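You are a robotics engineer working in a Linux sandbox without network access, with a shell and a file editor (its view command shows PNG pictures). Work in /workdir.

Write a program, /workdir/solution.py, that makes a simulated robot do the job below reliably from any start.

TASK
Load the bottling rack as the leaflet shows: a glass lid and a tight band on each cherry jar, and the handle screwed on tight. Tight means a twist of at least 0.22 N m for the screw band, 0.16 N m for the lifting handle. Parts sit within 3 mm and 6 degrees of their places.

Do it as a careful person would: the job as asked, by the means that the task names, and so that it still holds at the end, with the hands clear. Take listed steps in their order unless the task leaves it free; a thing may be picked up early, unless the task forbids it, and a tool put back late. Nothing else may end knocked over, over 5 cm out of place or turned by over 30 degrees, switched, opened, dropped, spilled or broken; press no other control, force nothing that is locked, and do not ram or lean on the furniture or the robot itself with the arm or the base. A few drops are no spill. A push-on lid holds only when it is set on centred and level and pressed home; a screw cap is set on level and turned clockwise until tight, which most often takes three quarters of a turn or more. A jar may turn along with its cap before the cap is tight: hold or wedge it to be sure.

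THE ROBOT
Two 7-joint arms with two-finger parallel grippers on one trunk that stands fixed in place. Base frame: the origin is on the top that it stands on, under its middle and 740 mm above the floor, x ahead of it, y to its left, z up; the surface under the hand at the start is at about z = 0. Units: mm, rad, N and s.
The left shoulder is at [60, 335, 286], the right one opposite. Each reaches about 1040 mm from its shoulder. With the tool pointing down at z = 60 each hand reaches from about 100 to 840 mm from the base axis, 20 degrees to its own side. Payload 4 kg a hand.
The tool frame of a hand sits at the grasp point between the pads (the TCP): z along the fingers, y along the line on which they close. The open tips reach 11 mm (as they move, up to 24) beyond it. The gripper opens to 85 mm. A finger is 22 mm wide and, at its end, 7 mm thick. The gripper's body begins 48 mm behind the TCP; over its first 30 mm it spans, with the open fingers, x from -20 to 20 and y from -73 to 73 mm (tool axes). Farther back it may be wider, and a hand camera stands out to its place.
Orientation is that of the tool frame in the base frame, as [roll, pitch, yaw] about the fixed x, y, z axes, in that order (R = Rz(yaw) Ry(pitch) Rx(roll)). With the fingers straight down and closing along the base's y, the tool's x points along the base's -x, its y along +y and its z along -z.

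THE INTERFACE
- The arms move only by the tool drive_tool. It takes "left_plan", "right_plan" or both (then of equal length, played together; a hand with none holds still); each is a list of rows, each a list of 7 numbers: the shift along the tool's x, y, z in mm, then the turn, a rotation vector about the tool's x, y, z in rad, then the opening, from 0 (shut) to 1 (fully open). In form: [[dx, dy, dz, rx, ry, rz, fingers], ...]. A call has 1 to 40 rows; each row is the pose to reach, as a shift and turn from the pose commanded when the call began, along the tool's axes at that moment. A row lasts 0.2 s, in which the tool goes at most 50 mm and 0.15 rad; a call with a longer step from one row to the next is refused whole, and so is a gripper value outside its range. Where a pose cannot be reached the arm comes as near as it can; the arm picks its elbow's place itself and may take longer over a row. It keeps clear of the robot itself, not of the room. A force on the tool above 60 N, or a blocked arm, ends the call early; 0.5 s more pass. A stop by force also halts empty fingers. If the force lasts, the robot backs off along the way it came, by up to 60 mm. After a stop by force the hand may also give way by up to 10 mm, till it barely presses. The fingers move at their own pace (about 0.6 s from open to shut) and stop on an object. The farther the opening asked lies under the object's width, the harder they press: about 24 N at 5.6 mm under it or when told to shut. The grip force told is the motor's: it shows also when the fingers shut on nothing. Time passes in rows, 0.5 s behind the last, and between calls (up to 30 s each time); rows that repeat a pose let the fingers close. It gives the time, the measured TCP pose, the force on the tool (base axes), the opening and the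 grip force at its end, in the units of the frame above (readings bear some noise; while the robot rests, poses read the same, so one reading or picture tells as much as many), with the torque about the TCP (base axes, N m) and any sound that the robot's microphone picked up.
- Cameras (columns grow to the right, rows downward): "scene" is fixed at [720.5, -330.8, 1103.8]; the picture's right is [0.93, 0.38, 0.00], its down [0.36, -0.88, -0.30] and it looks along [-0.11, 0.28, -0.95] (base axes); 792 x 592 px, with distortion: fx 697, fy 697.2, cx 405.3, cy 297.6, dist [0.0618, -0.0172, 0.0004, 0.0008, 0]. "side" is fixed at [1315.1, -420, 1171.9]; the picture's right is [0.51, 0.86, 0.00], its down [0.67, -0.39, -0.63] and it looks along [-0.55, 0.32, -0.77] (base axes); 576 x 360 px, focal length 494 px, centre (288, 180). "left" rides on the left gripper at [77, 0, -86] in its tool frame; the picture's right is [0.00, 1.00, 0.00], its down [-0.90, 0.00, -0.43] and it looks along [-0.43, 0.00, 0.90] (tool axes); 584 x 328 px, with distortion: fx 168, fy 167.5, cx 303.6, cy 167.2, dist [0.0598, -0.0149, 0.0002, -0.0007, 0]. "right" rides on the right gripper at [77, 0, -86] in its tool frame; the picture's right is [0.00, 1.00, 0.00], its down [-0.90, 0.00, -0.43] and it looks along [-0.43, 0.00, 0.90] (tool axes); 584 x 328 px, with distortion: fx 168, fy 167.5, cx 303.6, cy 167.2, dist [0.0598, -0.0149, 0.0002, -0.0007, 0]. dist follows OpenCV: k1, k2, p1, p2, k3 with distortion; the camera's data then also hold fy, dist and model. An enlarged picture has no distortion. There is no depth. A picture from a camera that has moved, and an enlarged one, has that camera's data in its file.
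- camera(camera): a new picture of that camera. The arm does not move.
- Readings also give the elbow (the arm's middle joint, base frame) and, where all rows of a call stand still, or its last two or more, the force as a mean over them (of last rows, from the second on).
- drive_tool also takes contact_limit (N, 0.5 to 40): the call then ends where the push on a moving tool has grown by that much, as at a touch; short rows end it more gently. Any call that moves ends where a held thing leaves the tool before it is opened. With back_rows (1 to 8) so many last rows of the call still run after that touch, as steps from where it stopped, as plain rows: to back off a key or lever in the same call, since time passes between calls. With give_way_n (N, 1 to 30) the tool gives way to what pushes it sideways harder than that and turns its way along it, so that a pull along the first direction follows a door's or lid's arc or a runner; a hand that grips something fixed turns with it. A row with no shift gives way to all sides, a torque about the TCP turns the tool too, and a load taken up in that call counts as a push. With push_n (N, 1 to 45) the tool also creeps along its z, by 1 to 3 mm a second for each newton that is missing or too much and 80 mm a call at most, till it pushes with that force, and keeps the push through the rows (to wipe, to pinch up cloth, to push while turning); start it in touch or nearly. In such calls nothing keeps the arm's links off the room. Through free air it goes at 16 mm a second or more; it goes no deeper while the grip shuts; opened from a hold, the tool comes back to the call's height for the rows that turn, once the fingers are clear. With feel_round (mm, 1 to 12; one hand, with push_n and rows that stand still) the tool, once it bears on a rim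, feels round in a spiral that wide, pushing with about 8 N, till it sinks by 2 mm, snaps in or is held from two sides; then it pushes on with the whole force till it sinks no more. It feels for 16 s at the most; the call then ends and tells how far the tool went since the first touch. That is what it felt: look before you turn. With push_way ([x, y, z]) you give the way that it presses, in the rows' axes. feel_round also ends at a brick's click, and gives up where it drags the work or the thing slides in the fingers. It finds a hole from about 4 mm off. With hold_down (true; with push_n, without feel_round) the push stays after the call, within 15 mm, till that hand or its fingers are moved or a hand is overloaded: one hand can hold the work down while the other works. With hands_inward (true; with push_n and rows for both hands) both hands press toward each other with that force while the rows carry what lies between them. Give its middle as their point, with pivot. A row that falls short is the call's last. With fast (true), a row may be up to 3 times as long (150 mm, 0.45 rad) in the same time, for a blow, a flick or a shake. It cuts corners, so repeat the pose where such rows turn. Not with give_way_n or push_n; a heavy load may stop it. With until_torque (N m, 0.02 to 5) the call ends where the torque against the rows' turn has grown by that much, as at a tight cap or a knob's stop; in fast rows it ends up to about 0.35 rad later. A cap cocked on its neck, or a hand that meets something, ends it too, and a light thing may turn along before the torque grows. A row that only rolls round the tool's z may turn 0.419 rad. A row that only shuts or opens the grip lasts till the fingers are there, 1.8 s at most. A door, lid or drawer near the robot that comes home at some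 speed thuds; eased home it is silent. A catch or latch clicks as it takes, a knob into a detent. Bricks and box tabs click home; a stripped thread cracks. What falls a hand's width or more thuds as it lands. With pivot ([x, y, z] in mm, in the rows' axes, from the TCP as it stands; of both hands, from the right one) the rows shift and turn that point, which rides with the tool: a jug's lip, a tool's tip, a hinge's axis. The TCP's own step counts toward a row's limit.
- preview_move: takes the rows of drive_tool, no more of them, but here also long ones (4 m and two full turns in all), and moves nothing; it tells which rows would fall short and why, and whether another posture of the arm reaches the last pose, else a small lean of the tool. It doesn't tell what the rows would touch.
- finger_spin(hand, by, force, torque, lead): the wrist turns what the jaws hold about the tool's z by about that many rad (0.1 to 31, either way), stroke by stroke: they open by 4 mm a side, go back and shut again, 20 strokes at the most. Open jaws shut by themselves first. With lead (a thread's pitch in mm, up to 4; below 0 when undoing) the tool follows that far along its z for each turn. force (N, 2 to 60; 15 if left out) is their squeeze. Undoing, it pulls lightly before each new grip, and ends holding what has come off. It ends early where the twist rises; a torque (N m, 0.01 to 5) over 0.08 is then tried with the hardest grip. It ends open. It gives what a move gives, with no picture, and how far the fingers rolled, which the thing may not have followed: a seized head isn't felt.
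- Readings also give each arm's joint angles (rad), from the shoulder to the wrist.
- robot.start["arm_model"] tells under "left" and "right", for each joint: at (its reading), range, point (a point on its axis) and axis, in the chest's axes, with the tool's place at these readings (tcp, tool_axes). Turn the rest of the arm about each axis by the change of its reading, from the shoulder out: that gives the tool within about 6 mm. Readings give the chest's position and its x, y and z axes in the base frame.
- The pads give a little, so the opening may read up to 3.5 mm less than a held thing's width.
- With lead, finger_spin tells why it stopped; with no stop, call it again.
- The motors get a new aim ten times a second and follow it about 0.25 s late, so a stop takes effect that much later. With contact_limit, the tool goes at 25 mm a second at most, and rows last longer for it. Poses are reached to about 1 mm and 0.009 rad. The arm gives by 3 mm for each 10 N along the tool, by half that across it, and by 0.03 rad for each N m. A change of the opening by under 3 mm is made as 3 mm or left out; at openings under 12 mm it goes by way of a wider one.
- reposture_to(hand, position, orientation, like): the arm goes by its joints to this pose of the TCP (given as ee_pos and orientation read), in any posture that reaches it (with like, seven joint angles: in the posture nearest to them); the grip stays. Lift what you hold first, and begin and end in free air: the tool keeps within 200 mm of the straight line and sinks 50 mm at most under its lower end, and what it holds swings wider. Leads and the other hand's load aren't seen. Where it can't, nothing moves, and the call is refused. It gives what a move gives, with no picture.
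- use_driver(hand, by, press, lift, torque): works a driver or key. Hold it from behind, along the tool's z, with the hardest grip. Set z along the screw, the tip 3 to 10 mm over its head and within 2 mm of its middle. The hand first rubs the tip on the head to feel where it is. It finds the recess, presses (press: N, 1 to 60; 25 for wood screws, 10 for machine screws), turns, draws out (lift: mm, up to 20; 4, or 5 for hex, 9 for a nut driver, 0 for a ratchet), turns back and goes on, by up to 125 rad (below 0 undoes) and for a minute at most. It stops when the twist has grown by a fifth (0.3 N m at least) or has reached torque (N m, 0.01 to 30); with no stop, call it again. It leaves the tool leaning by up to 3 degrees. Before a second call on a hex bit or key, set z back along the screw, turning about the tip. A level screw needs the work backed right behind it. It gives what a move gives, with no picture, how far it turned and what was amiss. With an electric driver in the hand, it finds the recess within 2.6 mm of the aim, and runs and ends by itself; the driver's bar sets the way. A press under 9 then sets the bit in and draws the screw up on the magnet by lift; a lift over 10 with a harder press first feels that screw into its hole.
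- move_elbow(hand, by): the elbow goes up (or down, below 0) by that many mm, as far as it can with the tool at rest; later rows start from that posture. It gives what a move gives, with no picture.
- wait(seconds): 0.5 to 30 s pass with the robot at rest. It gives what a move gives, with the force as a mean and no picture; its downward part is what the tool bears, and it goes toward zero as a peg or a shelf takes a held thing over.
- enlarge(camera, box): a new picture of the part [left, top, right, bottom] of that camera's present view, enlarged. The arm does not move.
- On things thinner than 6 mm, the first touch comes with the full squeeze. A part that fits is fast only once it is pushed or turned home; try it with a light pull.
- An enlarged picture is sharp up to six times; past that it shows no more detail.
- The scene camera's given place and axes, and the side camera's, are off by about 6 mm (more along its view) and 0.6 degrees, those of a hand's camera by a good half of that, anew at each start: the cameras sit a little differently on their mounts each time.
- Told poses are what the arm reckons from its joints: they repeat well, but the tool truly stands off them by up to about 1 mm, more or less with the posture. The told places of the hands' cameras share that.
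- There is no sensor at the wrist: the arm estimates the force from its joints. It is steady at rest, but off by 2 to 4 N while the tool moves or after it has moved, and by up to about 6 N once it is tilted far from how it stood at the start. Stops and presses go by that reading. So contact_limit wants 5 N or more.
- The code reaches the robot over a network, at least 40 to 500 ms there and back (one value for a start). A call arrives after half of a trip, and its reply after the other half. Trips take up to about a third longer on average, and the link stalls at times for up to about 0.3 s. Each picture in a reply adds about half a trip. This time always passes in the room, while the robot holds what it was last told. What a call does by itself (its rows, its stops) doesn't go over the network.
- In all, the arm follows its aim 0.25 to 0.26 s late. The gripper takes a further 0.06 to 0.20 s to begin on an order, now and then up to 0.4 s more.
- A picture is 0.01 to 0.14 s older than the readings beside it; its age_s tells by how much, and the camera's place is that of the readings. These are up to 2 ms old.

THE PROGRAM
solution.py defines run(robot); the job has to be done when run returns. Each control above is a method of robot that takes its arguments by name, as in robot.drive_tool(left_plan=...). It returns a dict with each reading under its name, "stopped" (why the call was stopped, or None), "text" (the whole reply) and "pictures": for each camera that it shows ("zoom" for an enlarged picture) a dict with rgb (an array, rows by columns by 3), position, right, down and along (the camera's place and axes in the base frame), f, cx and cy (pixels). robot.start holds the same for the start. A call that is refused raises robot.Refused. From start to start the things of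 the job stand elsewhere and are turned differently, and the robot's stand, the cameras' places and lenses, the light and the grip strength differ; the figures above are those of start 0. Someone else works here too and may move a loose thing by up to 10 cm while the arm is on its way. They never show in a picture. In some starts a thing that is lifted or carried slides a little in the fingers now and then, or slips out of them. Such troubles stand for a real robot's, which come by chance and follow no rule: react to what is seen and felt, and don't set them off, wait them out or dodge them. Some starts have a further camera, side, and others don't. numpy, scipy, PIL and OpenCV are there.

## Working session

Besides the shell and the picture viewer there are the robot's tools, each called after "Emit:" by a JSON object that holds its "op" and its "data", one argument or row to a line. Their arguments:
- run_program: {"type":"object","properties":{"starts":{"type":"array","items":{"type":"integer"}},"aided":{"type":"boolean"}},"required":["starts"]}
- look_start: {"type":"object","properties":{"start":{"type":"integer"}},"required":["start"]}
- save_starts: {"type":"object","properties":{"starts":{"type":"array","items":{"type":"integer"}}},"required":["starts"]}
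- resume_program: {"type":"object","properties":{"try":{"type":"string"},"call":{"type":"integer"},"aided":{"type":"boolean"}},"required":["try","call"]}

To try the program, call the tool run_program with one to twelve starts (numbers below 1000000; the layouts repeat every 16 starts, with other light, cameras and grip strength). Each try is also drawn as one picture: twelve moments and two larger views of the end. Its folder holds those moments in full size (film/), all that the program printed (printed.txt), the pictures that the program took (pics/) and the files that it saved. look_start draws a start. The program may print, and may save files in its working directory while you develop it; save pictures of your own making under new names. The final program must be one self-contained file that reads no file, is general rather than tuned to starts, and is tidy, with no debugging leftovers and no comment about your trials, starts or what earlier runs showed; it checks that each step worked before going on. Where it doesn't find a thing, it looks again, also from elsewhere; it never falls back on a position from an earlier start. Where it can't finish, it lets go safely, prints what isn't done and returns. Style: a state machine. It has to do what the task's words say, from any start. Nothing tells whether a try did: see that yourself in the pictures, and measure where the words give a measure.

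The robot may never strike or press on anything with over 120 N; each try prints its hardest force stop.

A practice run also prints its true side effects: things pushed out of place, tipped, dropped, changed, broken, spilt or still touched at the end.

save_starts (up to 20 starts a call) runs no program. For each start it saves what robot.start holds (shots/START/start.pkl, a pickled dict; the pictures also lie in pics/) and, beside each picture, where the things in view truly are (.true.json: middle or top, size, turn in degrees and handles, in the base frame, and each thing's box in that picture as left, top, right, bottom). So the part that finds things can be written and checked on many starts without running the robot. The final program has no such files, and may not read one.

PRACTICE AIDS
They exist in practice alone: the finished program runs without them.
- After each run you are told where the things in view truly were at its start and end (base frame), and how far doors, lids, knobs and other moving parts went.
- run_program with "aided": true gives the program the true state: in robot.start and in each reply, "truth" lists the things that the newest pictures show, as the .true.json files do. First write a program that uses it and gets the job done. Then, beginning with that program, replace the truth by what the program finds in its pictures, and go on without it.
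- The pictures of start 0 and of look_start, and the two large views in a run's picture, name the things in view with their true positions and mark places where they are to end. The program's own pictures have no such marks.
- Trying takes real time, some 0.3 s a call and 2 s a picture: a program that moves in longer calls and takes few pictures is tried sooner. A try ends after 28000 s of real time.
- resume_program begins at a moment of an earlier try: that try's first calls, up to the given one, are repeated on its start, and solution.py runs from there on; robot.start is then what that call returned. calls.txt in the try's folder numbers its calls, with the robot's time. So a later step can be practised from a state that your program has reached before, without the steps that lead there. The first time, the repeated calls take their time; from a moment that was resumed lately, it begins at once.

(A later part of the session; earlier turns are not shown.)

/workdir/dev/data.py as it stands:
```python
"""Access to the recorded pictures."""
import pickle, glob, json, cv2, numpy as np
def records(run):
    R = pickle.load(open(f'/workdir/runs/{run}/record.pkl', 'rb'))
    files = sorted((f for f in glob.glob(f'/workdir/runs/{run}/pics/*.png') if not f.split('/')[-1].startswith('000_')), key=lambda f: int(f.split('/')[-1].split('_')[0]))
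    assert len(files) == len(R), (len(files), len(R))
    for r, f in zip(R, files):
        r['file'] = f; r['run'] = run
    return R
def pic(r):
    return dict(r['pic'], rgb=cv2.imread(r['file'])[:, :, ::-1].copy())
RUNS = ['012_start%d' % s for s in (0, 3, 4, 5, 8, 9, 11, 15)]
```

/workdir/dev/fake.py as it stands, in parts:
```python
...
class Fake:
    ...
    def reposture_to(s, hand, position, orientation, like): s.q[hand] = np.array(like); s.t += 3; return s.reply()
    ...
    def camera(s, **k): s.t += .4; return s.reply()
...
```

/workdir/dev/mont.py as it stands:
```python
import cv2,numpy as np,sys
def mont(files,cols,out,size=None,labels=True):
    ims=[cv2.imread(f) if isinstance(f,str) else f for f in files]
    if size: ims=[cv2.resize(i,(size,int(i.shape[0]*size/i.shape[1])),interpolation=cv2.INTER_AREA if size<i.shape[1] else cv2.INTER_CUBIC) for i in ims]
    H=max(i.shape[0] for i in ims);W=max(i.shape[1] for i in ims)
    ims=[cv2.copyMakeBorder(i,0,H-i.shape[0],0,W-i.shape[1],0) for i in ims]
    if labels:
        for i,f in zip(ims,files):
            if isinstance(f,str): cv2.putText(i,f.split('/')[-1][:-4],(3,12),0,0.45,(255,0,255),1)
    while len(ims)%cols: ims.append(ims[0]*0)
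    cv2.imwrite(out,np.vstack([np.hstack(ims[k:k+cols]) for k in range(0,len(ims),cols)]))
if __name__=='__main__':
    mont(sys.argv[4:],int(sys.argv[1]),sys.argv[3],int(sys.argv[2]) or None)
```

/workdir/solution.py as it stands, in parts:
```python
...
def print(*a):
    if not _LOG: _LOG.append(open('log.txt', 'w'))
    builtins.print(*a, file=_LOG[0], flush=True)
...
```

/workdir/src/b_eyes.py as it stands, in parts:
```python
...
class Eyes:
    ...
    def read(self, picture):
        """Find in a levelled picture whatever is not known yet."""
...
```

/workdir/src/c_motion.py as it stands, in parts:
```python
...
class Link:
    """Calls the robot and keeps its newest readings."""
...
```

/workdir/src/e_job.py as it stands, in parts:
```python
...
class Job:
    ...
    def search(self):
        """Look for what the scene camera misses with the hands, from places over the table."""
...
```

View /workdir/runs/015_start14/film.png

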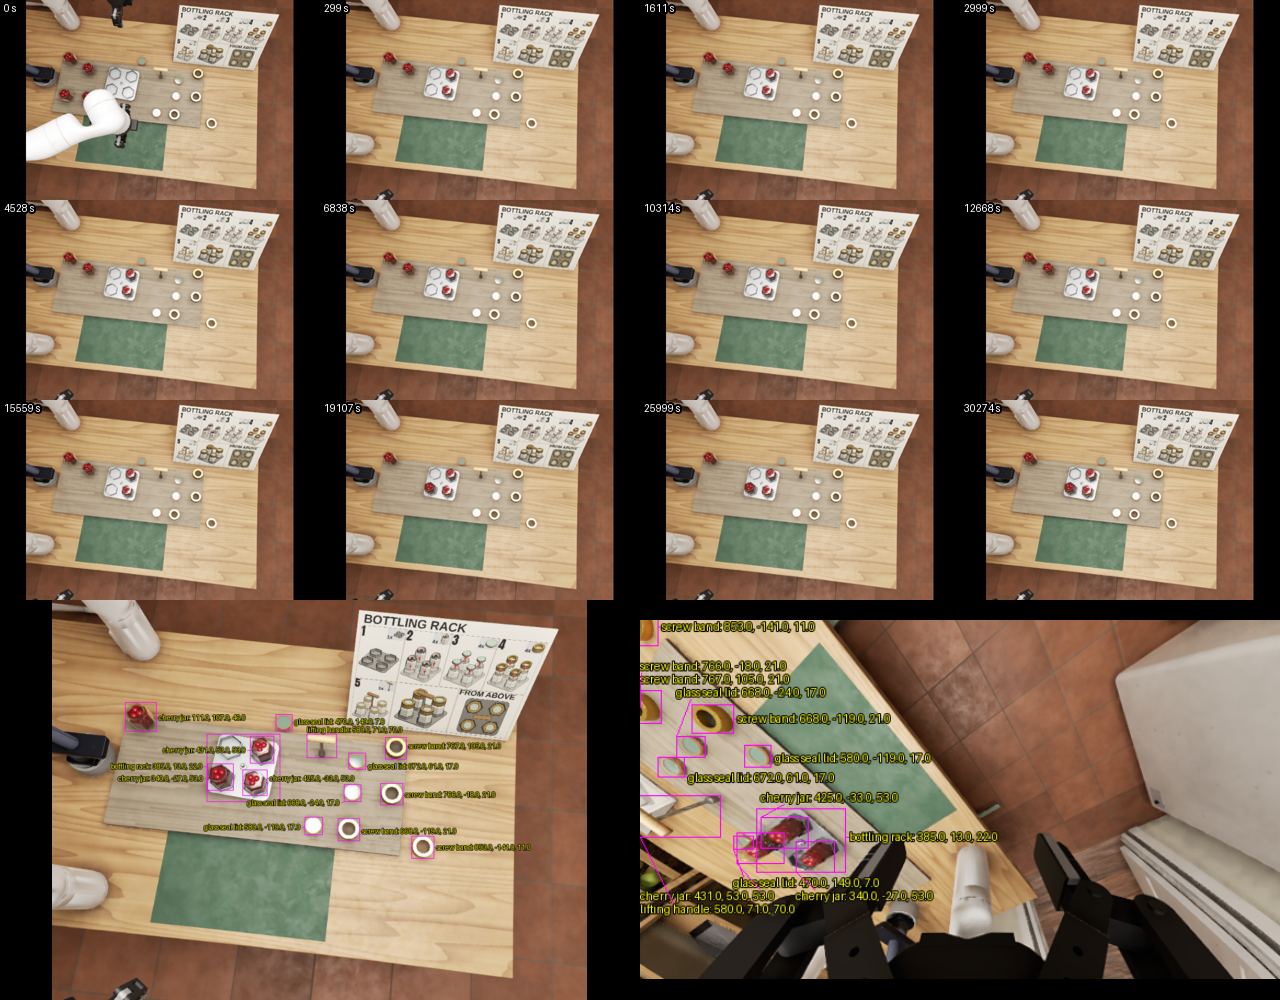

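```bash
cd /workdir && cat src/a_base.py src/c_motion.py > solution.py && cat >> solution.py <<'E'

def run(robot):
    np.set_printoptions(suppress=True, precision=2, linewidth=200)
    L = Link(robot)
    print(L.readings['left_joint angles'], L.readings['left_ee_pos'], L.readings['left_elbow'], L.readings['right_joint angles'], L.readings['right_ee_pos'])
    import pickle
    print('arm_model' in robot.start, 'chest position' in robot.start)
    def rp(pos, like):
        r = robot.reposture_to(hand='left', position=pos, orientation=L.readings['left_orientation'], like=like)
        print(r['t'], r['left_joint angles'], r['left_ee_pos'], r['stopped'], r['text'][:200].split('\n')[0])
    rp(L.readings['left_ee_pos'], [-0.6, 0.03, 0.0, 1.66, 0.0, 1.45, 0.0])
    p = list(L.readings['left_ee_pos']); p[2] -= 60
    rp(p, [-0.6, 0.1, 0.0, 1.66, 0.0, 1.45, 0.0])
    p = list(L.readings['left_ee_pos']); p[1] += 60; p[0] += 60
    rp(p, [-0.6, 0.3, 0.0, 1.4, 0.0, 1.45, 0.0])
E
sed -n 72,84p runs/015_start14/calls.txt
```

```text
72 151.2 s preview_move
73 153.4 s drive_tool
74 155.4 s reposture_to
75 155.9 s enlarge
76 156.6 s preview_move
77 158.8 s drive_tool
78 160.8 s reposture_to
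79 161.2 s enlarge
80 162.0 s preview_move
81 164.1 s drive_tool
82 166.2 s reposture_to
83 166.6 s enlarge
84 167.4 s preview_move
```

Emit:
{"op": "resume_program", "data": {
  "try": "015_start14",
  "call": 90
}}

```text
start 14: the program ran to its end; ended at 183 s after 3 calls; force stops 0; side effects: none; picture: runs/016_start14/film.png
truly, at the start (base frame, mm): bottling rack middle [385.0, 13.0, 22.0], turned 86.0 degrees; cherry jar middle [111.0, 107.0, 46.0], turned 120.0 degrees; glass seal lid middle [470.0, 149.0, 7.0], turned 143.0 degrees; cherry jar middle [216.0, 62.0, 46.0], turned 23.0 degrees; glass seal lid middle [580.0, -119.0, 17.0], turned 0.0 degrees; cherry jar middle [130.0, -84.0, 46.0], turned 0.0 degrees; glass seal lid middle [672.0, 61.0, 17.0], turned 84.0 degrees; cherry jar middle [240.0, -84.0, 46.0], turned 0.0 degrees; glass seal lid middle [668.0, -24.0, 17.0], turned 0.0 degrees; screw band middle [668.0, -119.0, 21.0], turned 0.0 degrees; screw band middle [767.0, 105.0, 21.0], turned -49.0 degrees; screw band middle [766.0, -18.0, 21.0], turned 57.0 degrees; screw band middle [853.0, -141.0, 11.0], turned 162.0 degrees; lifting handle middle [580.0, 71.0, 70.0], turned 0.0 degrees; bottling board middle [430.0, -24.0, 11.0], turned 0.0 degrees
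truly, at the end (base frame, mm): bottling rack middle [385.0, 13.0, 22.0], turned 86.0 degrees; cherry jar middle [111.0, 107.0, 46.0], turned 120.0 degrees; glass seal lid middle [470.0, 149.0, 7.0], turned 143.0 degrees; cherry jar middle [216.0, 62.0, 46.0], turned 23.0 degrees; glass seal lid middle [580.0, -119.0, 17.0], turned 0.0 degrees; cherry jar middle [425.0, -33.0, 53.0], turned 26.0 degrees; glass seal lid middle [672.0, 61.0, 17.0], turned 84.0 degrees; cherry jar middle [431.0, 53.0, 53.0], turned 27.0 degrees; glass seal lid middle [668.0, -24.0, 17.0], turned 0.0 degrees; screw band middle [668.0, -119.0, 21.0], turned 0.0 degrees; screw band middle [767.0, 105.0, 21.0], turned -49.0 degrees; screw band middle [766.0, -18.0, 21.0], turned 57.0 degrees; screw band middle [853.0, -141.0, 11.0], turned 162.0 degrees; lifting handle middle [580.0, 71.0, 70.0], turned 0.0 degrees
[-0.251, 0.021, 0.36, 1.67, -0.007, 1.449, 0.009] [328.8, 512.8, 359.2] [68.9, 338.1, 706.3] [-0.616, 0.033, -0.019, 1.656, 0.002, 1.454, 0.0] [329.4, -512.0, 359.5]
True True
178.9 [-0.251, 0.021, 0.36, 1.67, -0.007, 1.449, 0.009] [328.8, 512.8, 359.2] None t: 178.9
181.0 [-0.508, 0.059, 0.099, 1.827, -0.005, 1.253, 0.005] [328.8, 513.1, 298.7] None t: 181.0
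183.2 [-0.634, 0.229, 0.007, 1.429, 0.0, 1.484, 0.037] [388.4, 572.7, 359.6] None t: 183.2
```

```bash
cd /workdir && grep -n "" runs/015_start1/log.txt | grep -v "~ held\|~ seat\|~ look" | sed -n '/band at/,$p' | cut -c1-170 | head -90
```

```text
102:[305 +0 cpu 0.1] choose right band at [ 668. -121.   10.] tilt 0 -> 1 [387.  -0.  86.] pitch 0 cost 0.1
104:[305 +4 cpu 0.2] approach z 95.7 w 64.7 F [ 1. -3.  0.] Tz 0.05 q [ 0.2  1.  -0.3  0.9  0.2  1.2 -0.7]
106:[309 +7 cpu 0.1] grasp z 37.4 w 50.8 F [ 0. -3.  0.] Tz 0.01 q [ 0.2  1.1 -0.2  1.   0.2  1.1 -0.7]
107:[316 +5 cpu 0.0] carry z 131.1 w 50.8 F [ 0. -1. -1.] Tz 0.20 q [ 0.6  0.6 -0.2  1.7  0.2  0.9 -1.2]
110:[321 +5 cpu 0.4] set_down z 112.7 w 50.8 F [-1. -1.  1.] Tz -0.04 q [ 0.6  0.6 -0.2  1.7  0.2  0.8 -1.2]
111:    | finger_spin fingers rolled: 0.209
112:    | finger_spin stopped: the twist at the wrist rose to the torque asked for
113:[326 +44 cpu 0.1] tighten z 104.1 w 64.4 F [ 1. -3. -0.] Tz -0.05 q [ 1.3  0.7  0.8  1.8 -0.6  0.9  0.4]
114:    ~ placed True 1.41
115:[370 +2 cpu 0.0] let_go z 163.8 w 64.4 F [ 2. -2.  0.] Tz -0.11 q [ 1.3  0.6  0.8  1.7 -0.5  1.1  0.3]
116:[372 +0 cpu 0.8] choose right band at [798.  47.  10.] tilt 0 -> None [640. -41.  10.] pitch 30 cost 6.9
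118:[372 +6 cpu 0.2] approach z 89.5 w 64.4 F [ 1. -2. -0.] Tz 0.28 q [ 0.7  1.1  0.6  1.1 -0.9  0.7  0.6]
120:[378 +6 cpu 0.2] grasp z 37.3 w 51.3 F [ 2. -3.  0.] Tz 0.03 q [ 0.7  1.2  0.6  0.8 -0.9  0.8  0.4]
121:[384 +3 cpu 0.0] carry z 46.5 w 51.3 F [ 0. -1. -0.] Tz 0.11 q [ 0.6  0.8  0.2  1.7 -1.2  0.2  1.1]
123:[387 +4 cpu 0.2] set_down z 37.0 w 51.3 F [-1. -2.  1.] Tz -0.01 q [ 0.5  0.8  0.2  1.7 -1.2  0.1  1.2]
125:[391 +3 cpu 0.1] let_go z 89.0 w 64.1 F [ 1. -1. -0.] Tz 0.23 q [ 0.6  0.7  0.3  1.8 -1.1  0.2  1.1]
126:[394 +0 cpu 0.1] choose right band at [641. -41.   8.] tilt 2 -> 2 [387. -87.  86.] pitch 0 cost 0.4
128:[394 +4 cpu 0.1] approach z 95.0 w 64.1 F [ 0. -2.  0.] Tz 0.05 q [ 0.7  1.1  0.7  0.9 -0.6  1.4  0.4]
130:[398 +7 cpu 0.1] grasp z 36.0 w 51.3 F [ 0. -2.  2.] Tz 0.03 q [ 0.7  1.1  0.7  1.  -0.7  1.2  0.4]
131:[404 +6 cpu 0.0] carry z 132.5 w 51.3 F [ 1. -3.  0.] Tz -0.04 q [ 1.2  0.6  0.9  1.9 -0.6  0.9  0.2]
134:[410 +5 cpu 0.3] set_down z 111.7 w 51.3 F [-1. -2. -0.] Tz 0.17 q [ 1.2  0.6  0.9  2.  -0.6  0.9  0.2]
135:    | finger_spin fingers rolled: 0.209
136:    | finger_spin stopped: the twist at the wrist rose to the torque asked for
137:[415 +42 cpu 0.1] tighten z 104.6 w 74.8 F [ 0. -2. -1.] Tz 0.01 q [ 1.3  0.7  1.   2.  -0.8  0.9  0.1]
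138:    ~ placed True 1.50
139:[457 +2 cpu 0.0] let_go z 164.7 w 74.8 F [-0. -0. -2.] Tz -0.08 q [ 1.4  0.6  1.1  1.9 -0.6  1.1 -0. ]
140:[459 +0 cpu 0.5] choose right band at [819. -47.   5.] tilt 13 -> None [655. -71.  10.] pitch 40 cost 7.2
142:[459 +5 cpu 0.2] approach z 87.2 w 63.5 F [-0. -2. -2.] Tz -0.10 q [ 0.7  1.1  0.9  1.  -0.9  0.8  0.2]
144:[464 +7 cpu 0.2] grasp z 34.1 w 51.6 F [ 1. -2. -0.] Tz 0.15 q [ 0.7  1.2  0.8  0.9 -1.   0.8  0.2]
145:[471 +4 cpu 0.0] carry z 45.7 w 51.6 F [ 3. -2. -0.] Tz 0.13 q [ 0.5  0.8 -0.1  1.8 -1.  -0.4  0.7]
147:[475 +4 cpu 0.2] set_down z 36.1 w 51.6 F [ 1. -1.  0.] Tz -0.03 q [ 0.4  0.9 -0.2  1.9 -0.9 -0.5  0.6]
149:[479 +3 cpu 0.1] let_go z 81.4 w 64.4 F [ 1. -3.  1.] Tz 0.20 q [ 0.5  0.7 -0.1  2.  -1.  -0.4  0.6]
150:[482 +0 cpu 0.1] choose right band at [657. -72.   9.] tilt 0 -> 0 [473.  -3.  86.] pitch 0 cost 0.7
152:[482 +6 cpu 0.1] approach z 94.4 w 64.4 F [-1. -1. -0.] Tz 0.00 q [ 0.2  1.1 -0.5  0.9 -2.7 -1.3  1.6]
154:[488 +6 cpu 0.1] grasp z 35.8 w 50.8 F [ 0. -2. -1.] Tz -0.18 q [ 0.2  1.1 -0.5  1.  -2.6 -1.2  1.6]
155:[494 +4 cpu 0.0] carry z 133.6 w 50.8 F [ 0. -1.  0.] Tz 0.08 q [ 0.3  0.8 -0.6  1.4 -2.6 -1.1  1.6]
158:[498 +5 cpu 0.4] set_down z 111.2 w 50.8 F [-1. -4.  4.] Tz -0.04 q [ 0.3  0.8 -0.6  1.5 -2.6 -1.   1.5]
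159:    | finger_spin fingers rolled: 0.209
160:    | finger_spin stopped: the twist at the wrist rose to the torque asked for
161:[503 +46 cpu 0.1] tighten z 104.8 w 64.1 F [ 1. -1. -1.] Tz -0.05 q [ 0.3  0.8 -0.6  1.5 -2.6 -1.   0.2]
162:    ~ placed True 1.42
163:[549 +2 cpu 0.0] let_go z 164.8 w 64.1 F [ 2. -2.  0.] Tz -0.10 q [ 0.3  0.7 -0.7  1.4 -2.7 -1.2  0.3]
164:[551 +0 cpu 0.4] choose right band at [ 822. -175.    5.] tilt 12 -> None [ 685. -131.   10.] pitch 30 cost 7.1
166:[551 +6 cpu 0.2] approach z 91.0 w 64.1 F [ 1. -1. -1.] Tz 0.07 q [-0.   1.1 -0.5  0.9 -2.7 -0.9 -0.3]
168:[557 +6 cpu 0.2] grasp z 32.9 w 50.8 F [ 0. -2. -1.] Tz 0.02 q [ 0.   1.2 -0.5  0.8 -2.6 -0.9 -0.3]
169:[563 +3 cpu 0.0] carry z 46.7 w 50.8 F [ 1. -1. -2.] Tz 0.15 q [ 0.4  0.8 -0.   1.7 -2.3 -0.2 -1. ]
171:[566 +4 cpu 0.2] set_down z 36.7 w 50.8 F [-1. -2. -0.] Tz 0.33 q [ 0.4  0.8 -0.   1.7 -2.3 -0.2 -1. ]
173:[570 +3 cpu 0.2] let_go z 88.9 w 64.1 F [ 1. -2. -2.] Tz 0.21 q [ 0.3  0.7 -0.1  1.8 -2.3 -0.2 -1. ]
174:[573 +0 cpu 0.1] choose right band at [ 684. -132.   10.] tilt 0 -> 3 [471. -89.  86.] pitch 0 cost 0.3
176:[573 +4 cpu 0.2] approach z 96.7 w 64.1 F [ 1. -3. -1.] Tz 0.00 q [ 0.1  1.1 -0.5  0.9 -2.7 -1.3 -0.4]
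178:[577 +6 cpu 0.2] grasp z 37.5 w 50.8 F [ 0. -0. -1.] Tz -0.01 q [ 0.1  1.1 -0.5  0.9 -2.6 -1.2 -0.4]
179:[583 +4 cpu 0.0] carry z 131.1 w 50.8 F [ 1. -1. -1.] Tz 0.04 q [ 0.1  0.7 -0.7  1.6 -2.6 -1.  -0.4]
182:[588 +5 cpu 0.3] set_down z 112.9 w 50.8 F [ 0. -2.  5.] Tz 0.12 q [ 0.1  0.7 -0.6  1.7 -2.6 -0.9 -0.5]
183:    | finger_spin fingers rolled: 0.209
184:    | finger_spin stopped: the twist at the wrist rose to the torque asked for
185:[592 +48 cpu 0.1] tighten z 105.1 w 75.1 F [ 0. -1. -1.] Tz 0.05 q [ 0.1  0.8 -0.7  1.7 -2.6 -0.9  0.4]
186:    ~ placed True 1.32
187:[640 +2 cpu 0.1] let_go z 165.3 w 75.1 F [-1. -2.  0.] Tz -0.17 q [ 0.1  0.7 -0.8  1.6 -2.6 -1.1  0.5]
188:[642 +0 cpu 0.1] choose right handle at [582.  70.  10.] tilt 0 -> 4 [429. -46.  27.] pitch 0 cost 1.7
190:[642 +6 cpu 0.2] approach z 198.6 w 30.4 F [ 1.  0. -1.] Tz -0.10 q [ 0.4  1.1 -1.   0.7 -2.3 -1.6  2.2]
192:[648 +6 cpu 0.1] grasp z 132.3 w 17.7 F [-0. -1. -1.] Tz -0.06 q [ 0.4  1.1 -1.   0.8 -2.3 -1.5  2.1]
193:[654 +4 cpu 0.0] carry z 166.2 w 17.7 F [ 0. -1. -1.] Tz 0.05 q [ 0.   0.8 -1.1  1.6 -2.4 -1.2  1.8]
196:[658 +5 cpu 0.3] set_down z 149.4 w 17.7 F [-1. -1.  0.] Tz 0.17 q [ 0.   0.8 -1.1  1.7 -2.3 -1.2  1.8]
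197:[663 +32 cpu 0.1] tighten z 147.5 w 17.7 F [-1. -1. -1.] Tz -0.05 q [ 0.5  0.6 -0.3  1.7 -3.  -0.9 -2.6]
198:tighten: the wrist has no room to turn
199:[695 +3 cpu 0.0] recover z 214.9 w 29.9 F [-0. -1. -0.] Tz 0.01 q [ 0.5  0.5 -0.3  1.6 -3.  -1.1 -2.6]
200:    ~ survey stacks [3, 3, 3, 3, 1] loose  rack [430.  -44.2  10.4] -0 board [430.6 -24.1]
201:[698 +15 cpu 6.4] survey z 359.0 w 29.9 F [ 2. -1. -2.] Tz 0.14 q [-0.8  0.  -0.2  1.7  0.   1.4 -0. ]
202:[713 +0 cpu 0.0] choose right handle at [579.  69.  10.] tilt 0 -> 4 [429. -46.  27.] pitch 0 cost 1.7
203:    ~ survey stacks [3, 3, 3, 3, 1] loose  rack [430.  -44.2  10.4] -0 board [430.6 -24.1]
204:[713 +0 cpu 7.0] inspect z 359.0 w 29.9 F [ 2. -1. -2.] Tz 0.14 q [-0.8  0.  -0.2  1.7  0.   1.4 -0. ]
205:Not done: the handle at place 5 is not tight
206:[713 +0 cpu 0.0] finish z 359.0 w 29.9 F [ 2. -1. -2.] Tz 0.14 q [-0.8  0.  -0.2  1.7  0.   1.4 -0. ]
```

```bash
cd /workdir && grep -n "" runs/015_start12/log.txt | cut -c1-200 | head -75
```

```text
1:    ~ survey stacks [0, 0, 0, 0, 0] loose j j j j b b b b16 l l l l h rack [428.5 -44.   10. ] -0 board [433.4 -23.7]
2:[0 +20 cpu 22.6] survey 
3:[20 +0 cpu 0.1] choose left jar at [400.  87.  10.] tilt 0 -> 3 [472. -87.  17.] pitch 0 cost 1.8
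4:    ~ calib err [0.1 0.1 0. ] tilt 0/0 yaw -0.0 stacks [0, 0, 0, 0, 0] loose j j j j b b b b14 l l l l h rack [430.1 -43.9  10. ] -0 board [429.9 -23.8]
5:[20 +44 cpu 3.8] approach z 190.0 w 85.2 F [ 0. -0. -0.] Tz -0.03 q [ 0.9  0.6  0.2  1.4 -0.1  1.2 -1.8]
6:[64 +0 cpu 0.1] choose left jar at [401.  89.  10.] tilt 0 -> 3 [473. -87.  17.] pitch 0 cost 0.5
7:    ~ look jar 1.26 moved 0.9 tilt 0 err [-0.2  0.  -0.5] tilt 0/0 yaw -0.4
8:[64 +7 cpu 1.1] approach z 148.9 w 62.4 F [-2. -0. -1.] Tz -0.11 q [ 0.7  0.4  0.1  1.8 -0.   0.8 -1.1]
9:    ~ look jar 1.16 moved 0.2 tilt 0 err [-0.3 -0.  -0.4] tilt 0/0 yaw -0.3
10:[71 +9 cpu 0.8] grasp z 68.4 w 49.9 F [ 1. -0.  0.] Tz 0.08 q [ 0.7  0.6  0.   1.9 -0.   0.6 -1.1]
11:[79 +3 cpu 0.0] carry z 100.7 w 49.9 F [-1.  1. -3.] Tz -0.01 q [ 0.9  0.8  0.2  1.3 -0.2  1.1 -1.7]
12:    ~ held 0.63 slid [-0.1  0.1  0.5] 0 err [-0.2 -0.1  0.2] tilt 0/0 yaw -0.9
13:    ~ seat ['1.05'] jar [0. 0.] err [-0.   0.1  0. ] tilt 0/0 yaw -0.1
14:[82 +5 cpu 0.6] set_down z 75.1 w 49.9 F [-0. -0. -1.] Tz 0.07 q [ 0.9  0.9  0.2  1.3 -0.2  1.  -1.7]
15:    ~ placed True 1.13
16:[87 +3 cpu 0.1] let_go z 155.8 w 62.4 F [-0. -1. -1.] Tz -0.06 q [ 0.9  0.8  0.2  1.2 -0.1  1.2 -1.7]
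17:[91 +0 cpu 0.1] choose left jar at [239. -84.  10.] tilt 0 -> 0 [473.  -1.  17.] pitch 0 cost 0.0
18:    ~ look jar 1.16 moved 1.0 tilt 0 err [ 0.1 -0.5 -0.1] tilt 0/0 yaw -0.2
19:[91 +4 cpu 0.2] approach z 148.4 w 62.4 F [1. 1. 0.] Tz 0.05 q [ 1.3  0.5  0.2  1.7 -0.1  0.9 -2.1]
20:    ~ look jar 1.16 moved 0.1 tilt 0 err [ 0.1 -0.5 -0.2] tilt 0/0 yaw 0.0
21:[94 +7 cpu 0.2] grasp z 68.1 w 49.9 F [ 0.  0. -0.] Tz 0.10 q [ 1.3  0.6  0.2  1.8 -0.2  0.7 -2.1]
22:    * t 105 bottling rack leaflet now at [838.0, 260.0, 133.0] tilt 0 tools [array([473.,  -1., 100.]), array([ 330., -512.,  360.])]
23:[101 +4 cpu 0.0] carry z 100.5 w 49.9 F [ 1. -2. -3.] Tz -0.01 q [ 0.8  0.7  0.2  1.5 -0.1  0.9 -1.6]
24:    ~ held 0.60 slid [0.1 0.1 0.4] 0 err [-0.5 -0.3  0.1] tilt 0/0 yaw 0.3
25:    ~ seat ['0.76'] jar [ 0. -0.] err [0.2 0.4 0. ] tilt 0/0 yaw -0.1
26:[105 +5 cpu 0.6] set_down z 75.6 w 49.9 F [-0.  1. -2.] Tz 0.16 q [ 0.8  0.8  0.2  1.5 -0.2  0.9 -1.6]
27:    ~ placed True 1.11
28:[110 +3 cpu 0.1] let_go z 155.6 w 62.4 F [ 2.  1. -3.] Tz 0.06 q [ 0.8  0.7  0.2  1.4 -0.1  1.1 -1.6]
29:[113 +0 cpu 0.1] choose left jar at [129. -84.  10.] tilt 0 -> 1 [387.  -1.  17.] pitch 0 cost 0.0
30:    ~ look jar 1.17 moved 1.2 tilt 0 err [-0.1 -0.4 -0.5] tilt 0/0 yaw -0.0
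31:[113 +4 cpu 0.2] approach z 149.1 w 62.4 F [ 2.  2. -0.] Tz -0.05 q [ 1.5  0.4  0.2  1.8 -0.1  0.9 -2.4]
32:    ~ look jar 1.12 moved 0.1 tilt 0 err [-0.2 -0.6 -0.5] tilt 0/0 yaw -0.1
33:[117 +7 cpu 0.2] grasp z 67.1 w 49.9 F [-0. -0.  1.] Tz 0.10 q [ 1.5  0.6  0.1  1.9 -0.1  0.6 -2.3]
34:[124 +4 cpu 0.0] carry z 100.6 w 49.9 F [-0.  2. -1.] Tz -0.03 q [ 0.9  0.6  0.1  1.7 -0.1  0.8 -1.8]
35:    ~ held 0.60 slid [-0.6 -0.1 -0.8] 0 err [-0.4 -0.5 -0.6] tilt 0/0 yaw -0.1
36:    ~ seat ['0.88'] jar [-0.  0.] err [0.4 0.2 0. ] tilt 0/0 yaw 0.1
37:[128 +5 cpu 0.6] set_down z 74.2 w 49.9 F [-1.  1. -1.] Tz -0.07 q [ 0.9  0.7  0.1  1.8 -0.1  0.7 -1.8]
38:    ~ placed True 1.07
39:[133 +3 cpu 0.1] let_go z 154.3 w 62.4 F [ 2. -0. -2.] Tz -0.07 q [ 0.9  0.5  0.1  1.7 -0.1  0.9 -1.8]
40:[136 +0 cpu 0.1] choose right jar at [194. 119.  10.] tilt 0 -> 2 [387. -87.  17.] pitch 0 cost 1.8
41:[136 +8 cpu 0.1] approach z 359.7 w 85.2 F [0. 1. 0.] Tz 0.01 q [-0.8  0.  -0.2  1.7  0.   1.4 -0. ]
42:[144 +0 cpu 0.1] choose right jar at [194. 119.  10.] tilt 0 -> 2 [387. -87.  17.] pitch 0 cost 1.8
43:    ~ calib err [0.5 0.8 0. ] tilt 0/0 yaw 0.6 stacks [1, 1, 0, 1, 0] loose j b b b b14 l l l l h rack [430.5 -43.2  10. ] 1 board [429.9 -23.8]
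44:[144 +16 cpu 1.0] approach z 189.7 w 85.2 F [ 1. -0. -2.] Tz 0.10 q [-0.1  0.9 -1.4  1.6  0.9  1.4  1.2]
45:[160 +0 cpu 0.1] choose right jar at [194. 119.  10.] tilt 0 -> 2 [388. -87.  17.] pitch 0 cost 0.3
46:    ~ look jar 1.13 moved 1.2 tilt 0 err [0.1 0.9 0.2] tilt 0/0 yaw -0.1
47:[160 +5 cpu 1.0] approach z 148.9 w 61.9 F [-0.  0.  0.] Tz -0.05 q [ 0.6  1.  -1.3  1.6  0.9  1.3  0.7]
48:    ~ look jar 0.97 moved 0.1 tilt 0 err [0.1 0.9 0.2] tilt 0/0 yaw -0.3
49:[165 +8 cpu 0.6] grasp z 67.7 w 49.9 F [ 1.  1. -0.] Tz 0.24 q [ 0.6  1.1 -1.2  1.7  1.1  1.2  0.6]
50:[173 +4 cpu 0.0] carry z 111.5 w 45.6 F [-1.  1. 20.] Tz -0.04 q [-0.1  1.  -1.4  1.9  1.1  1.3  1.5]
51:carry: the right arm fell short
52:[178 +5 cpu 0.0] recover z 191.9 w 61.9 F [ 0. -1. -0.] Tz 0.18 q [-0.2  0.9 -1.5  1.8  0.9  1.4  1.6]
53:    ~ survey stacks [1, 1, 1, 1, 0] loose b b b b15 l l l l h rack [430.1 -43.8  10. ] -0 board [429.9 -23.8]
54:[182 +13 cpu 18.5] survey z 359.1 w 85.2 F [ 1. -1. -0.] Tz -0.04 q [-0.7  0.  -0.1  1.7  0.   1.4 -0. ]
55:[195 +0 cpu 0.1] choose right lid at [322.  78.  10.] tilt 0 -> 3 [473. -87.  83.] pitch 0 cost 1.7
56:    ~ look lid 1.48 moved 0.2 tilt 1 err [ 0.3  0.3 -0.1] tilt 1/0 yaw 0.0
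57:[195 +28 cpu 0.3] approach z 90.7 w 55.2 F [-0.  0.  0.] Tz 0.09 q [ 0.8  0.7 -0.4  1.7  0.3  0.8 -1.8]
58:    ~ look lid 1.55 moved 0.4 tilt 1 err [0.6 0.1 0. ] tilt 1/0 yaw 0.0
59:[223 +5 cpu 0.1] grasp z 37.6 w 42.0 F [ 1. -1. -0.] Tz 0.05 q [ 0.8  0.8 -0.3  1.7  0.3  0.7 -1.8]
60:[228 +4 cpu 0.0] carry z 125.6 w 41.5 F [ 0. -0. -1.] Tz 0.13 q [ 0.3  0.6 -0.3  1.6  0.2  0.9 -1.5]
61:    ~ held 0.62 slid [0.  0.2 4.2] 1 err [ 0.3 -1.   0.7] tilt 1/0 yaw 0.0
62:    ~ seat ['0.92', '0.61'] jar [0.1 0.2] err [ 0.2 -0.4  0. ] tilt 0/0 yaw 0.3
63:[232 +4 cpu 0.3] set_down z 115.5 w 41.5 F [ 1.  1. -0.] Tz 0.24 q [ 0.3  0.6 -0.3  1.7  0.2  0.9 -1.5]
64:    ~ placed True 1.22
65:[236 +3 cpu 0.0] let_go z 169.5 w 54.8 F [ 0.  0. -1.] Tz 0.13 q [ 0.3  0.6 -0.3  1.6  0.2  1.  -1.5]
66:[239 +0 cpu 0.1] choose right lid at [ 488. -206.   -0.] tilt 0 -> 1 [386.  -1.  83.] pitch 0 cost 0.5
67:    ~ look lid 1.38 moved 0.5 tilt 0 err [ 0.3 -0.  -0.2] tilt 0/0 yaw 0.0
68:[239 +3 cpu 0.3] approach z 80.7 w 54.8 F [ 1. -0. -0.] Tz -0.03 q [ 0.2  0.6 -0.1  1.8  0.1  0.7 -1.8]
69:    ~ look lid 1.44 moved 0.3 tilt 0 err [0.5 0.2 0. ] tilt 0/0 yaw 0.0
70:[242 +5 cpu 0.1] grasp z 27.9 w 42.0 F [ 0. -1.  1.] Tz 0.07 q [ 0.2  0.7 -0.1  1.8  0.1  0.6 -1.8]
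71:[248 +4 cpu 0.0] carry z 125.0 w 42.0 F [1. 0. 0.] Tz 0.23 q [ 0.6  0.6 -0.2  1.7  0.2  0.9 -2. ]
72:    ~ held 0.63 slid [-0.6  0.2  0.5] 0 err [ 0.4  0.2 -0.2] tilt 1/0 yaw 0.0
73:    ~ seat ['0.88', '0.54'] jar [0.2 0.1] err [-0.6  0.6  0. ] tilt 0/0 yaw 0.9
74:[252 +4 cpu 0.3] set_down z 111.1 w 42.0 F [ 0. -1.  1.] Tz 0.21 q [ 0.6  0.6 -0.3  1.7  0.2  0.8 -2. ]
75:    ~ placed True 1.23
```

```bash
cd /workdir && awk '$2>164 && $2<190' runs/015_start12/calls.txt; ls runs/015_start12/film; cat > /tmp/q.py <<'E'
exec(open('/workdir/dev/lab.py').read())
R=records('015_start12')
for i,r in enumerate(R):
    if 160<r['t']<200: print(i, r['tag'], r['t'], r['cam'], [(t['centre'],t['tilt'],t['yaw']) for t in (r['truth'] or []) if t['name']=='cherry jar'] if r['tag']!='survey' or i%9==0 else '')
E
python3 /tmp/q.py
```

```text
89 164.8 s drive_tool
90 165.0 s enlarge
91 167.4 s drive_tool
92 167.6 s enlarge
93 171.2 s drive_tool
94 173.3 s drive_tool
95 177.6 s drive_tool
96 178.8 s drive_tool
97 180.6 s drive_tool
98 182.3 s drive_tool
99 182.6 s preview_move
100 188.3 s drive_tool
00_0s.png
01_58s.png
02_94s.png
03_133s.png
04_191s.png
05_288s.png
06_366s.png
07_538s.png
08_777s.png
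09_987s.png
10_1195s.png
11_1360s.png
30 calib 160.1 right [([195.0, 118.0, 46.0], 0, -19.0), ([473.0, -86.0, 53.0], 0, 180.0), ([388.0, -1.0, 53.0], 0, 0.0), ([473.0, 0.0, 53.0], 0, 0.0)]
31 look 164.8 right [([195.0, 118.0, 46.0], 0, -19.0), ([473.0, -86.0, 53.0], 0, 180.0), ([388.0, -1.0, 53.0], 0, 0.0), ([473.0, 0.0, 53.0], 0, 0.0)]
32 look 167.4 right [([195.0, 118.0, 46.0], 0, -19.0), ([473.0, -86.0, 53.0], 0, 180.0), ([388.0, -1.0, 53.0], 0, 0.0), ([473.0, 0.0, 53.0], 0, 0.0)]
33 stacks 195.0 scene [([402.0, -94.0, 56.0], 64, 28.0), ([473.0, -86.0, 53.0], 0, 180.0), ([388.0, -1.0, 53.0], 0, 0.0), ([473.0, 0.0, 53.0], 0, 0.0)]
34 survey 195.0 scene 
35 survey 195.0 scene 
36 survey 195.0 scene [([402.0, -94.0, 56.0], 64, 28.0), ([473.0, -86.0, 53.0], 0, 180.0), ([388.0, -1.0, 53.0], 0, 0.0), ([473.0, 0.0, 53.0], 0, 0.0)]
37 survey 195.0 scene 
38 survey 195.0 scene 
39 survey 195.0 scene 
40 survey 195.0 scene 
41 survey 195.0 scene 
42 survey 195.0 scene 
```

```bash
cd /workdir && cat > solution.py <<'E'
def run(robot):
    s = robot.start
    print(s['text'][:900])
    robot.camera(camera='right')
    r = robot.enlarge(camera='scene', box=[220, 200, 420, 350])
    print([(t['centre'], t['tilt']) for t in r['truth'] if 'jar' in t['name']])
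    r = robot.enlarge(camera='right', box=[180, 130, 430, 328])
    print([(t['centre'], t['tilt']) for t in r['truth'] if 'jar' in t['name']])
E
```

```text
(no output)
```

Emit:
{"op": "resume_program", "data": {
  "try": "015_start12",
  "call": 95,
  "aided": true
}}

```text
start 12: the program ran to its end; ended at 179 s after 3 calls; force stops 0; side effects: bt jar0 is still touched; picture: runs/017_start12/film.png
truly, at the start (base frame, mm): bottling rack middle [430.0, -44.0, 22.0], turned 0.0 degrees; cherry jar middle [195.0, 118.0, 46.0], turned -19.0 degrees; glass seal lid middle [321.0, 78.0, 17.0], turned 27.0 degrees; cherry jar middle [401.0, 88.0, 46.0], turned 152.0 degrees; glass seal lid middle [488.0, -206.0, 7.0], turned -162.0 degrees; cherry jar middle [130.0, -84.0, 46.0], turned 0.0 degrees; glass seal lid middle [688.0, 36.0, 17.0], turned 4.0 degrees; cherry jar middle [240.0, -84.0, 46.0], turned 0.0 degrees; glass seal lid middle [668.0, -24.0, 17.0], turned 0.0 degrees; screw band middle [668.0, -119.0, 21.0], turned 0.0 degrees; screw band middle [816.0, 100.0, 17.0], turned -126.0 degrees; screw band middle [757.0, 1.0, 21.0], turned 90.0 degrees; screw band middle [756.0, -119.0, 21.0], turned 0.0 degrees; lifting handle middle [580.0, 71.0, 70.0], turned 0.0 degrees; bottling board middle [430.0, -24.0, 11.0], turned 0.0 degrees
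truly, at the end (base frame, mm): bottling rack middle [430.0, -44.0, 22.0], turned 0.0 degrees; cherry jar middle [375.0, -82.0, 69.0], turned -16.0 degrees; glass seal lid middle [321.0, 78.0, 17.0], turned 27.0 degrees; cherry jar middle [473.0, -86.0, 53.0], turned 180.0 degrees; glass seal lid middle [488.0, -206.0, 7.0], turned -162.0 degrees; cherry jar middle [388.0, -1.0, 53.0], turned 0.0 degrees; glass seal lid middle [688.0, 36.0, 17.0], turned 4.0 degrees; cherry jar middle [473.0, 0.0, 53.0], turned 0.0 degrees; glass seal lid middle [668.0, -24.0, 17.0], turned 0.0 degrees; screw band middle [668.0, -119.0, 21.0], turned 0.0 degrees; screw band middle [816.0, 100.0, 17.0], turned -126.0 degrees; screw band middle [757.0, 1.0, 21.0], turned 90.0 degrees; screw band middle [756.0, -119.0, 21.0], turned 0.0 degrees; lifting handle middle [580.0, 71.0, 70.0], turned 0.0 degrees; bottling board middle [430.0, -24.0, 11.0], turned 0.0 degrees
t: 177.6
left_ee_pos: [328.8, 512.6, 359.5]
left_orientation: [3.138, 0.0, 0.597]
left_wrist_force: [0.4, -1.0, 0.4]
left_ft_torque: [0.01, 0.33, -0.02]
left_grip_width: 85.2
left_gripper_force: 0.0
left_joint angles: [-0.538, 0.03, 0.068, 1.662, -0.005, 1.45, 0.009]
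left_elbow: [68.2, 341.1, 706.1]
right_ee_pos: [390.2, -83.4, 111.8]
right_orientation: [3.123, -0.003, -3.127]
right_wrist_force: [-0.8, 0.7, 19.7]
right_ft_torque: [0.61, 0.36, -0.04]
right_grip_width: 45.6
right_gripper_force: 22.3
right_joint angles: [-0.141, 1.042, -1.421, 1.89, 1.093, 1.269, 1.518]
right_elbow: [414.8, -392.2, 504.0]
right joints allow a turn about the tool's z of: [6.283, -1.745]
chest position: [-0.2, 0.0, 285.7]
chest axes: [[1.0, 0.0, 0.0003], [0.0, 1.0, 0.0], [-0.0003, 0.0, 1.0]]
[([375.0, -82.0, 69.0], 2), ([473.0, -86.0, 53.0], 0), ([388.0, -1.0, 53.0], 0), ([473.0, 0.0, 53.0], 0)]
[([375.0, -82.0, 69.0], 2), ([473.0, -86.0, 53.0], 0), ([388.0, -1.0, 53.0], 0), ([473.0, 0.0, 53.0], 0)]
```

```bash
cd /workdir && ls runs/017_start12/pics; python3 - <<'E'
import cv2,glob,numpy as np
fs=sorted(f for f in glob.glob('/workdir/runs/017_start12/pics/*.png') if not f.split('/')[-1].startswith('000'))
ims=[cv2.imread(f) for f in fs]
ims=[cv2.resize(i,(int(i.shape[1]*330/i.shape[0]),330)) for i in ims]
cv2.imwrite('/tmp/m.png',np.hstack(ims))
E
```

```text
119_right.json
119_right.png
120_zoom.json
120_zoom.png
121_zoom.json
121_zoom.png
```

View /tmp/m.png

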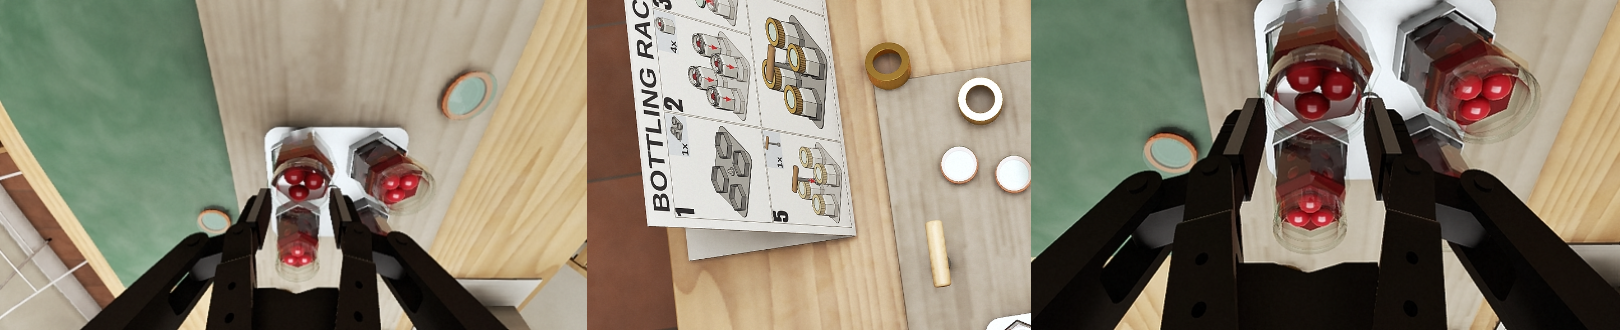

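```bash
cd /workdir && ls runs | tr '\n' ' '; echo; for d in runs/0*_start*; do [ -f $d/log.txt ] || continue; [ $d = runs/015_start14 ] && continue; n=$(grep -c "\] carry" $d/log.txt); echo "$d carries $n: $(grep -i "slid\|leaves\|left the\|slipped\|thud\|not in the fingers\|fell short" $d/log.txt | python3 -c "
import sys,re
for l in sys.stdin:
    m=re.search(r'slid \[(.*?)\] ?(\d+)?',l)
    if m:
        if max(abs(float(x)) for x in m[1].split())>2.5 or int(m[2] or 0)>3: print('[%s]%s;'%(' '.join(m[1].split()),m[2]),end=' ')
    else: print(l.strip()[:90]+';',end=' ')
")"; done
```

```text
002_start0 004_start10 005_start26 006_start26 006_start42 006_start58 007_start10 008_start106 008_start26 008_start42 008_start58 008_start74 008_start90 009_start26 009_start42 009_start58 010_start0 010_start11 010_start15 010_start3 010_start8 010_start9 011_start15 012_start0 012_start11 012_start15 012_start3 012_start4 012_start5 012_start8 012_start9 013_start0 014_start0 015_start1 015_start12 015_start13 015_start14 015_start2 015_start31 015_start6 015_start7 016_start14 017_start12 
runs/008_start106 carries 0: 
runs/008_start26 carries 0: 
runs/008_start42 carries 0: 
runs/008_start58 carries 0: 
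runs/008_start74 carries 0: 
runs/008_start90 carries 0: 
runs/009_start26 carries 0: None t 63.1 right [148.5  94.6 150.1] [3.14, -0.003, 2.777] F [0.5, -1.3, -2.1] T [0.33, -; | stopped in row 5 (right hand): the held thing left the tool; the commanded pose is now t; 
runs/009_start42 carries 0: None t 12.8 right [240.1 -84.5 115. ] [-3.142, 0.007, -3.139] F [0.9, 0.7, -1.3] T [-0.13,; | stopped in row 3 (right hand): the held thing left the tool; the commanded pose is now t; 
runs/009_start58 carries 0: None t 94.1 right [ 465.9 -167.1   84.8] [3.141, 0.005, -3.14] F [-1.5, -1.5, -0.2] T [0.1; | stopped in row 3 (right hand): the held thing left the tool; the commanded pose is now t; 
runs/010_start0 carries 0: 
runs/010_start11 carries 0: 
runs/010_start15 carries 0: 
runs/010_start3 carries 0: 
runs/010_start8 carries 0: 
runs/010_start9 carries 0: 
runs/011_start15 carries 1: 
runs/012_start0 carries 17: 
runs/012_start11 carries 2: | drive_tool stopped: stopped in row 8 (left hand): the held thing left the tool; the comm; carry: the left arm was stopped: stopped in row 8 (left hand): the held thing left the too; | drive_tool stopped: stopped in row 2 (left hand): the held thing left the tool; the comm; grasp: the left arm was stopped: stopped in row 2 (left hand): the held thing left the too; | drive_tool stopped: stopped in row 1 (left hand): the held thing left the tool; the comm; grasp: the left arm was stopped: stopped in row 1 (left hand): the held thing left the too; | drive_tool stopped: stopped in row 2 (left hand): the held thing left the tool; the comm; grasp: the left arm was stopped: stopped in row 2 (left hand): the held thing left the too; | drive_tool stopped: stopped in row 3 (left hand): the held thing left the tool; the comm; recover: the left arm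 was stopped: stopped in row 3 (left hand): the held thing left the t; | drive_tool stopped: stopped in row 2 (left hand): the held thing left the tool; the comm; grasp: the left arm was stopped: stopped in row 2 (left hand): the held thing left the too; | drive_tool stopped: stopped in row 3 (left hand): the held thing left the tool; the comm; recover: the left arm was stopped: stopped in row 3 (left hand): the held thing left the t; | drive_tool stopped: stopped in row 2 (left hand): the held thing left the tool; the comm; | drive_tool stopped: stopped in row 1 (left hand): the held thing left the tool; the comm; recover: the left arm was stopped: stopped in row 1 (left hand): the held thing left the t; 
runs/012_start15 carries 27: 
runs/012_start3 carries 18: 
runs/012_start4 carries 18: 
runs/012_start5 carries 16: 
runs/012_start8 carries 16: 
runs/012_start9 carries 18: grasp: the jar is not in the fingers; 
runs/013_start0 carries 0: 
runs/014_start0 carries 2: 
runs/015_start1 carries 16: 
runs/015_start12 carries 15: carry: the right arm fell short; [0. 0.2 4.2]1; [4.2 0.4 -0.6]27; grasp: the lid is not in the fingers; 
runs/015_start13 carries 19: 
runs/015_start2 carries 17: [0.5 0.1 2.8]0; [-1.7 -0. -1.4]4; 
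runs/015_start31 carries 0: 
runs/015_start6 carries 16: [5.9 -0.2 -2.1]5; [-4.6 0.6 1.3]4; [-1. 0.5 5.1]2; [-0.9 1.1 -2.7]1; | drive_tool stopped: stopped in row 11 (right hand): the held thing left the tool; the co; carry: the right arm was stopped: stopped in row 11 (right hand): the held thing left the ; [-0.5 1. -3.8]0; 
runs/015_start7 carries 18: 
```

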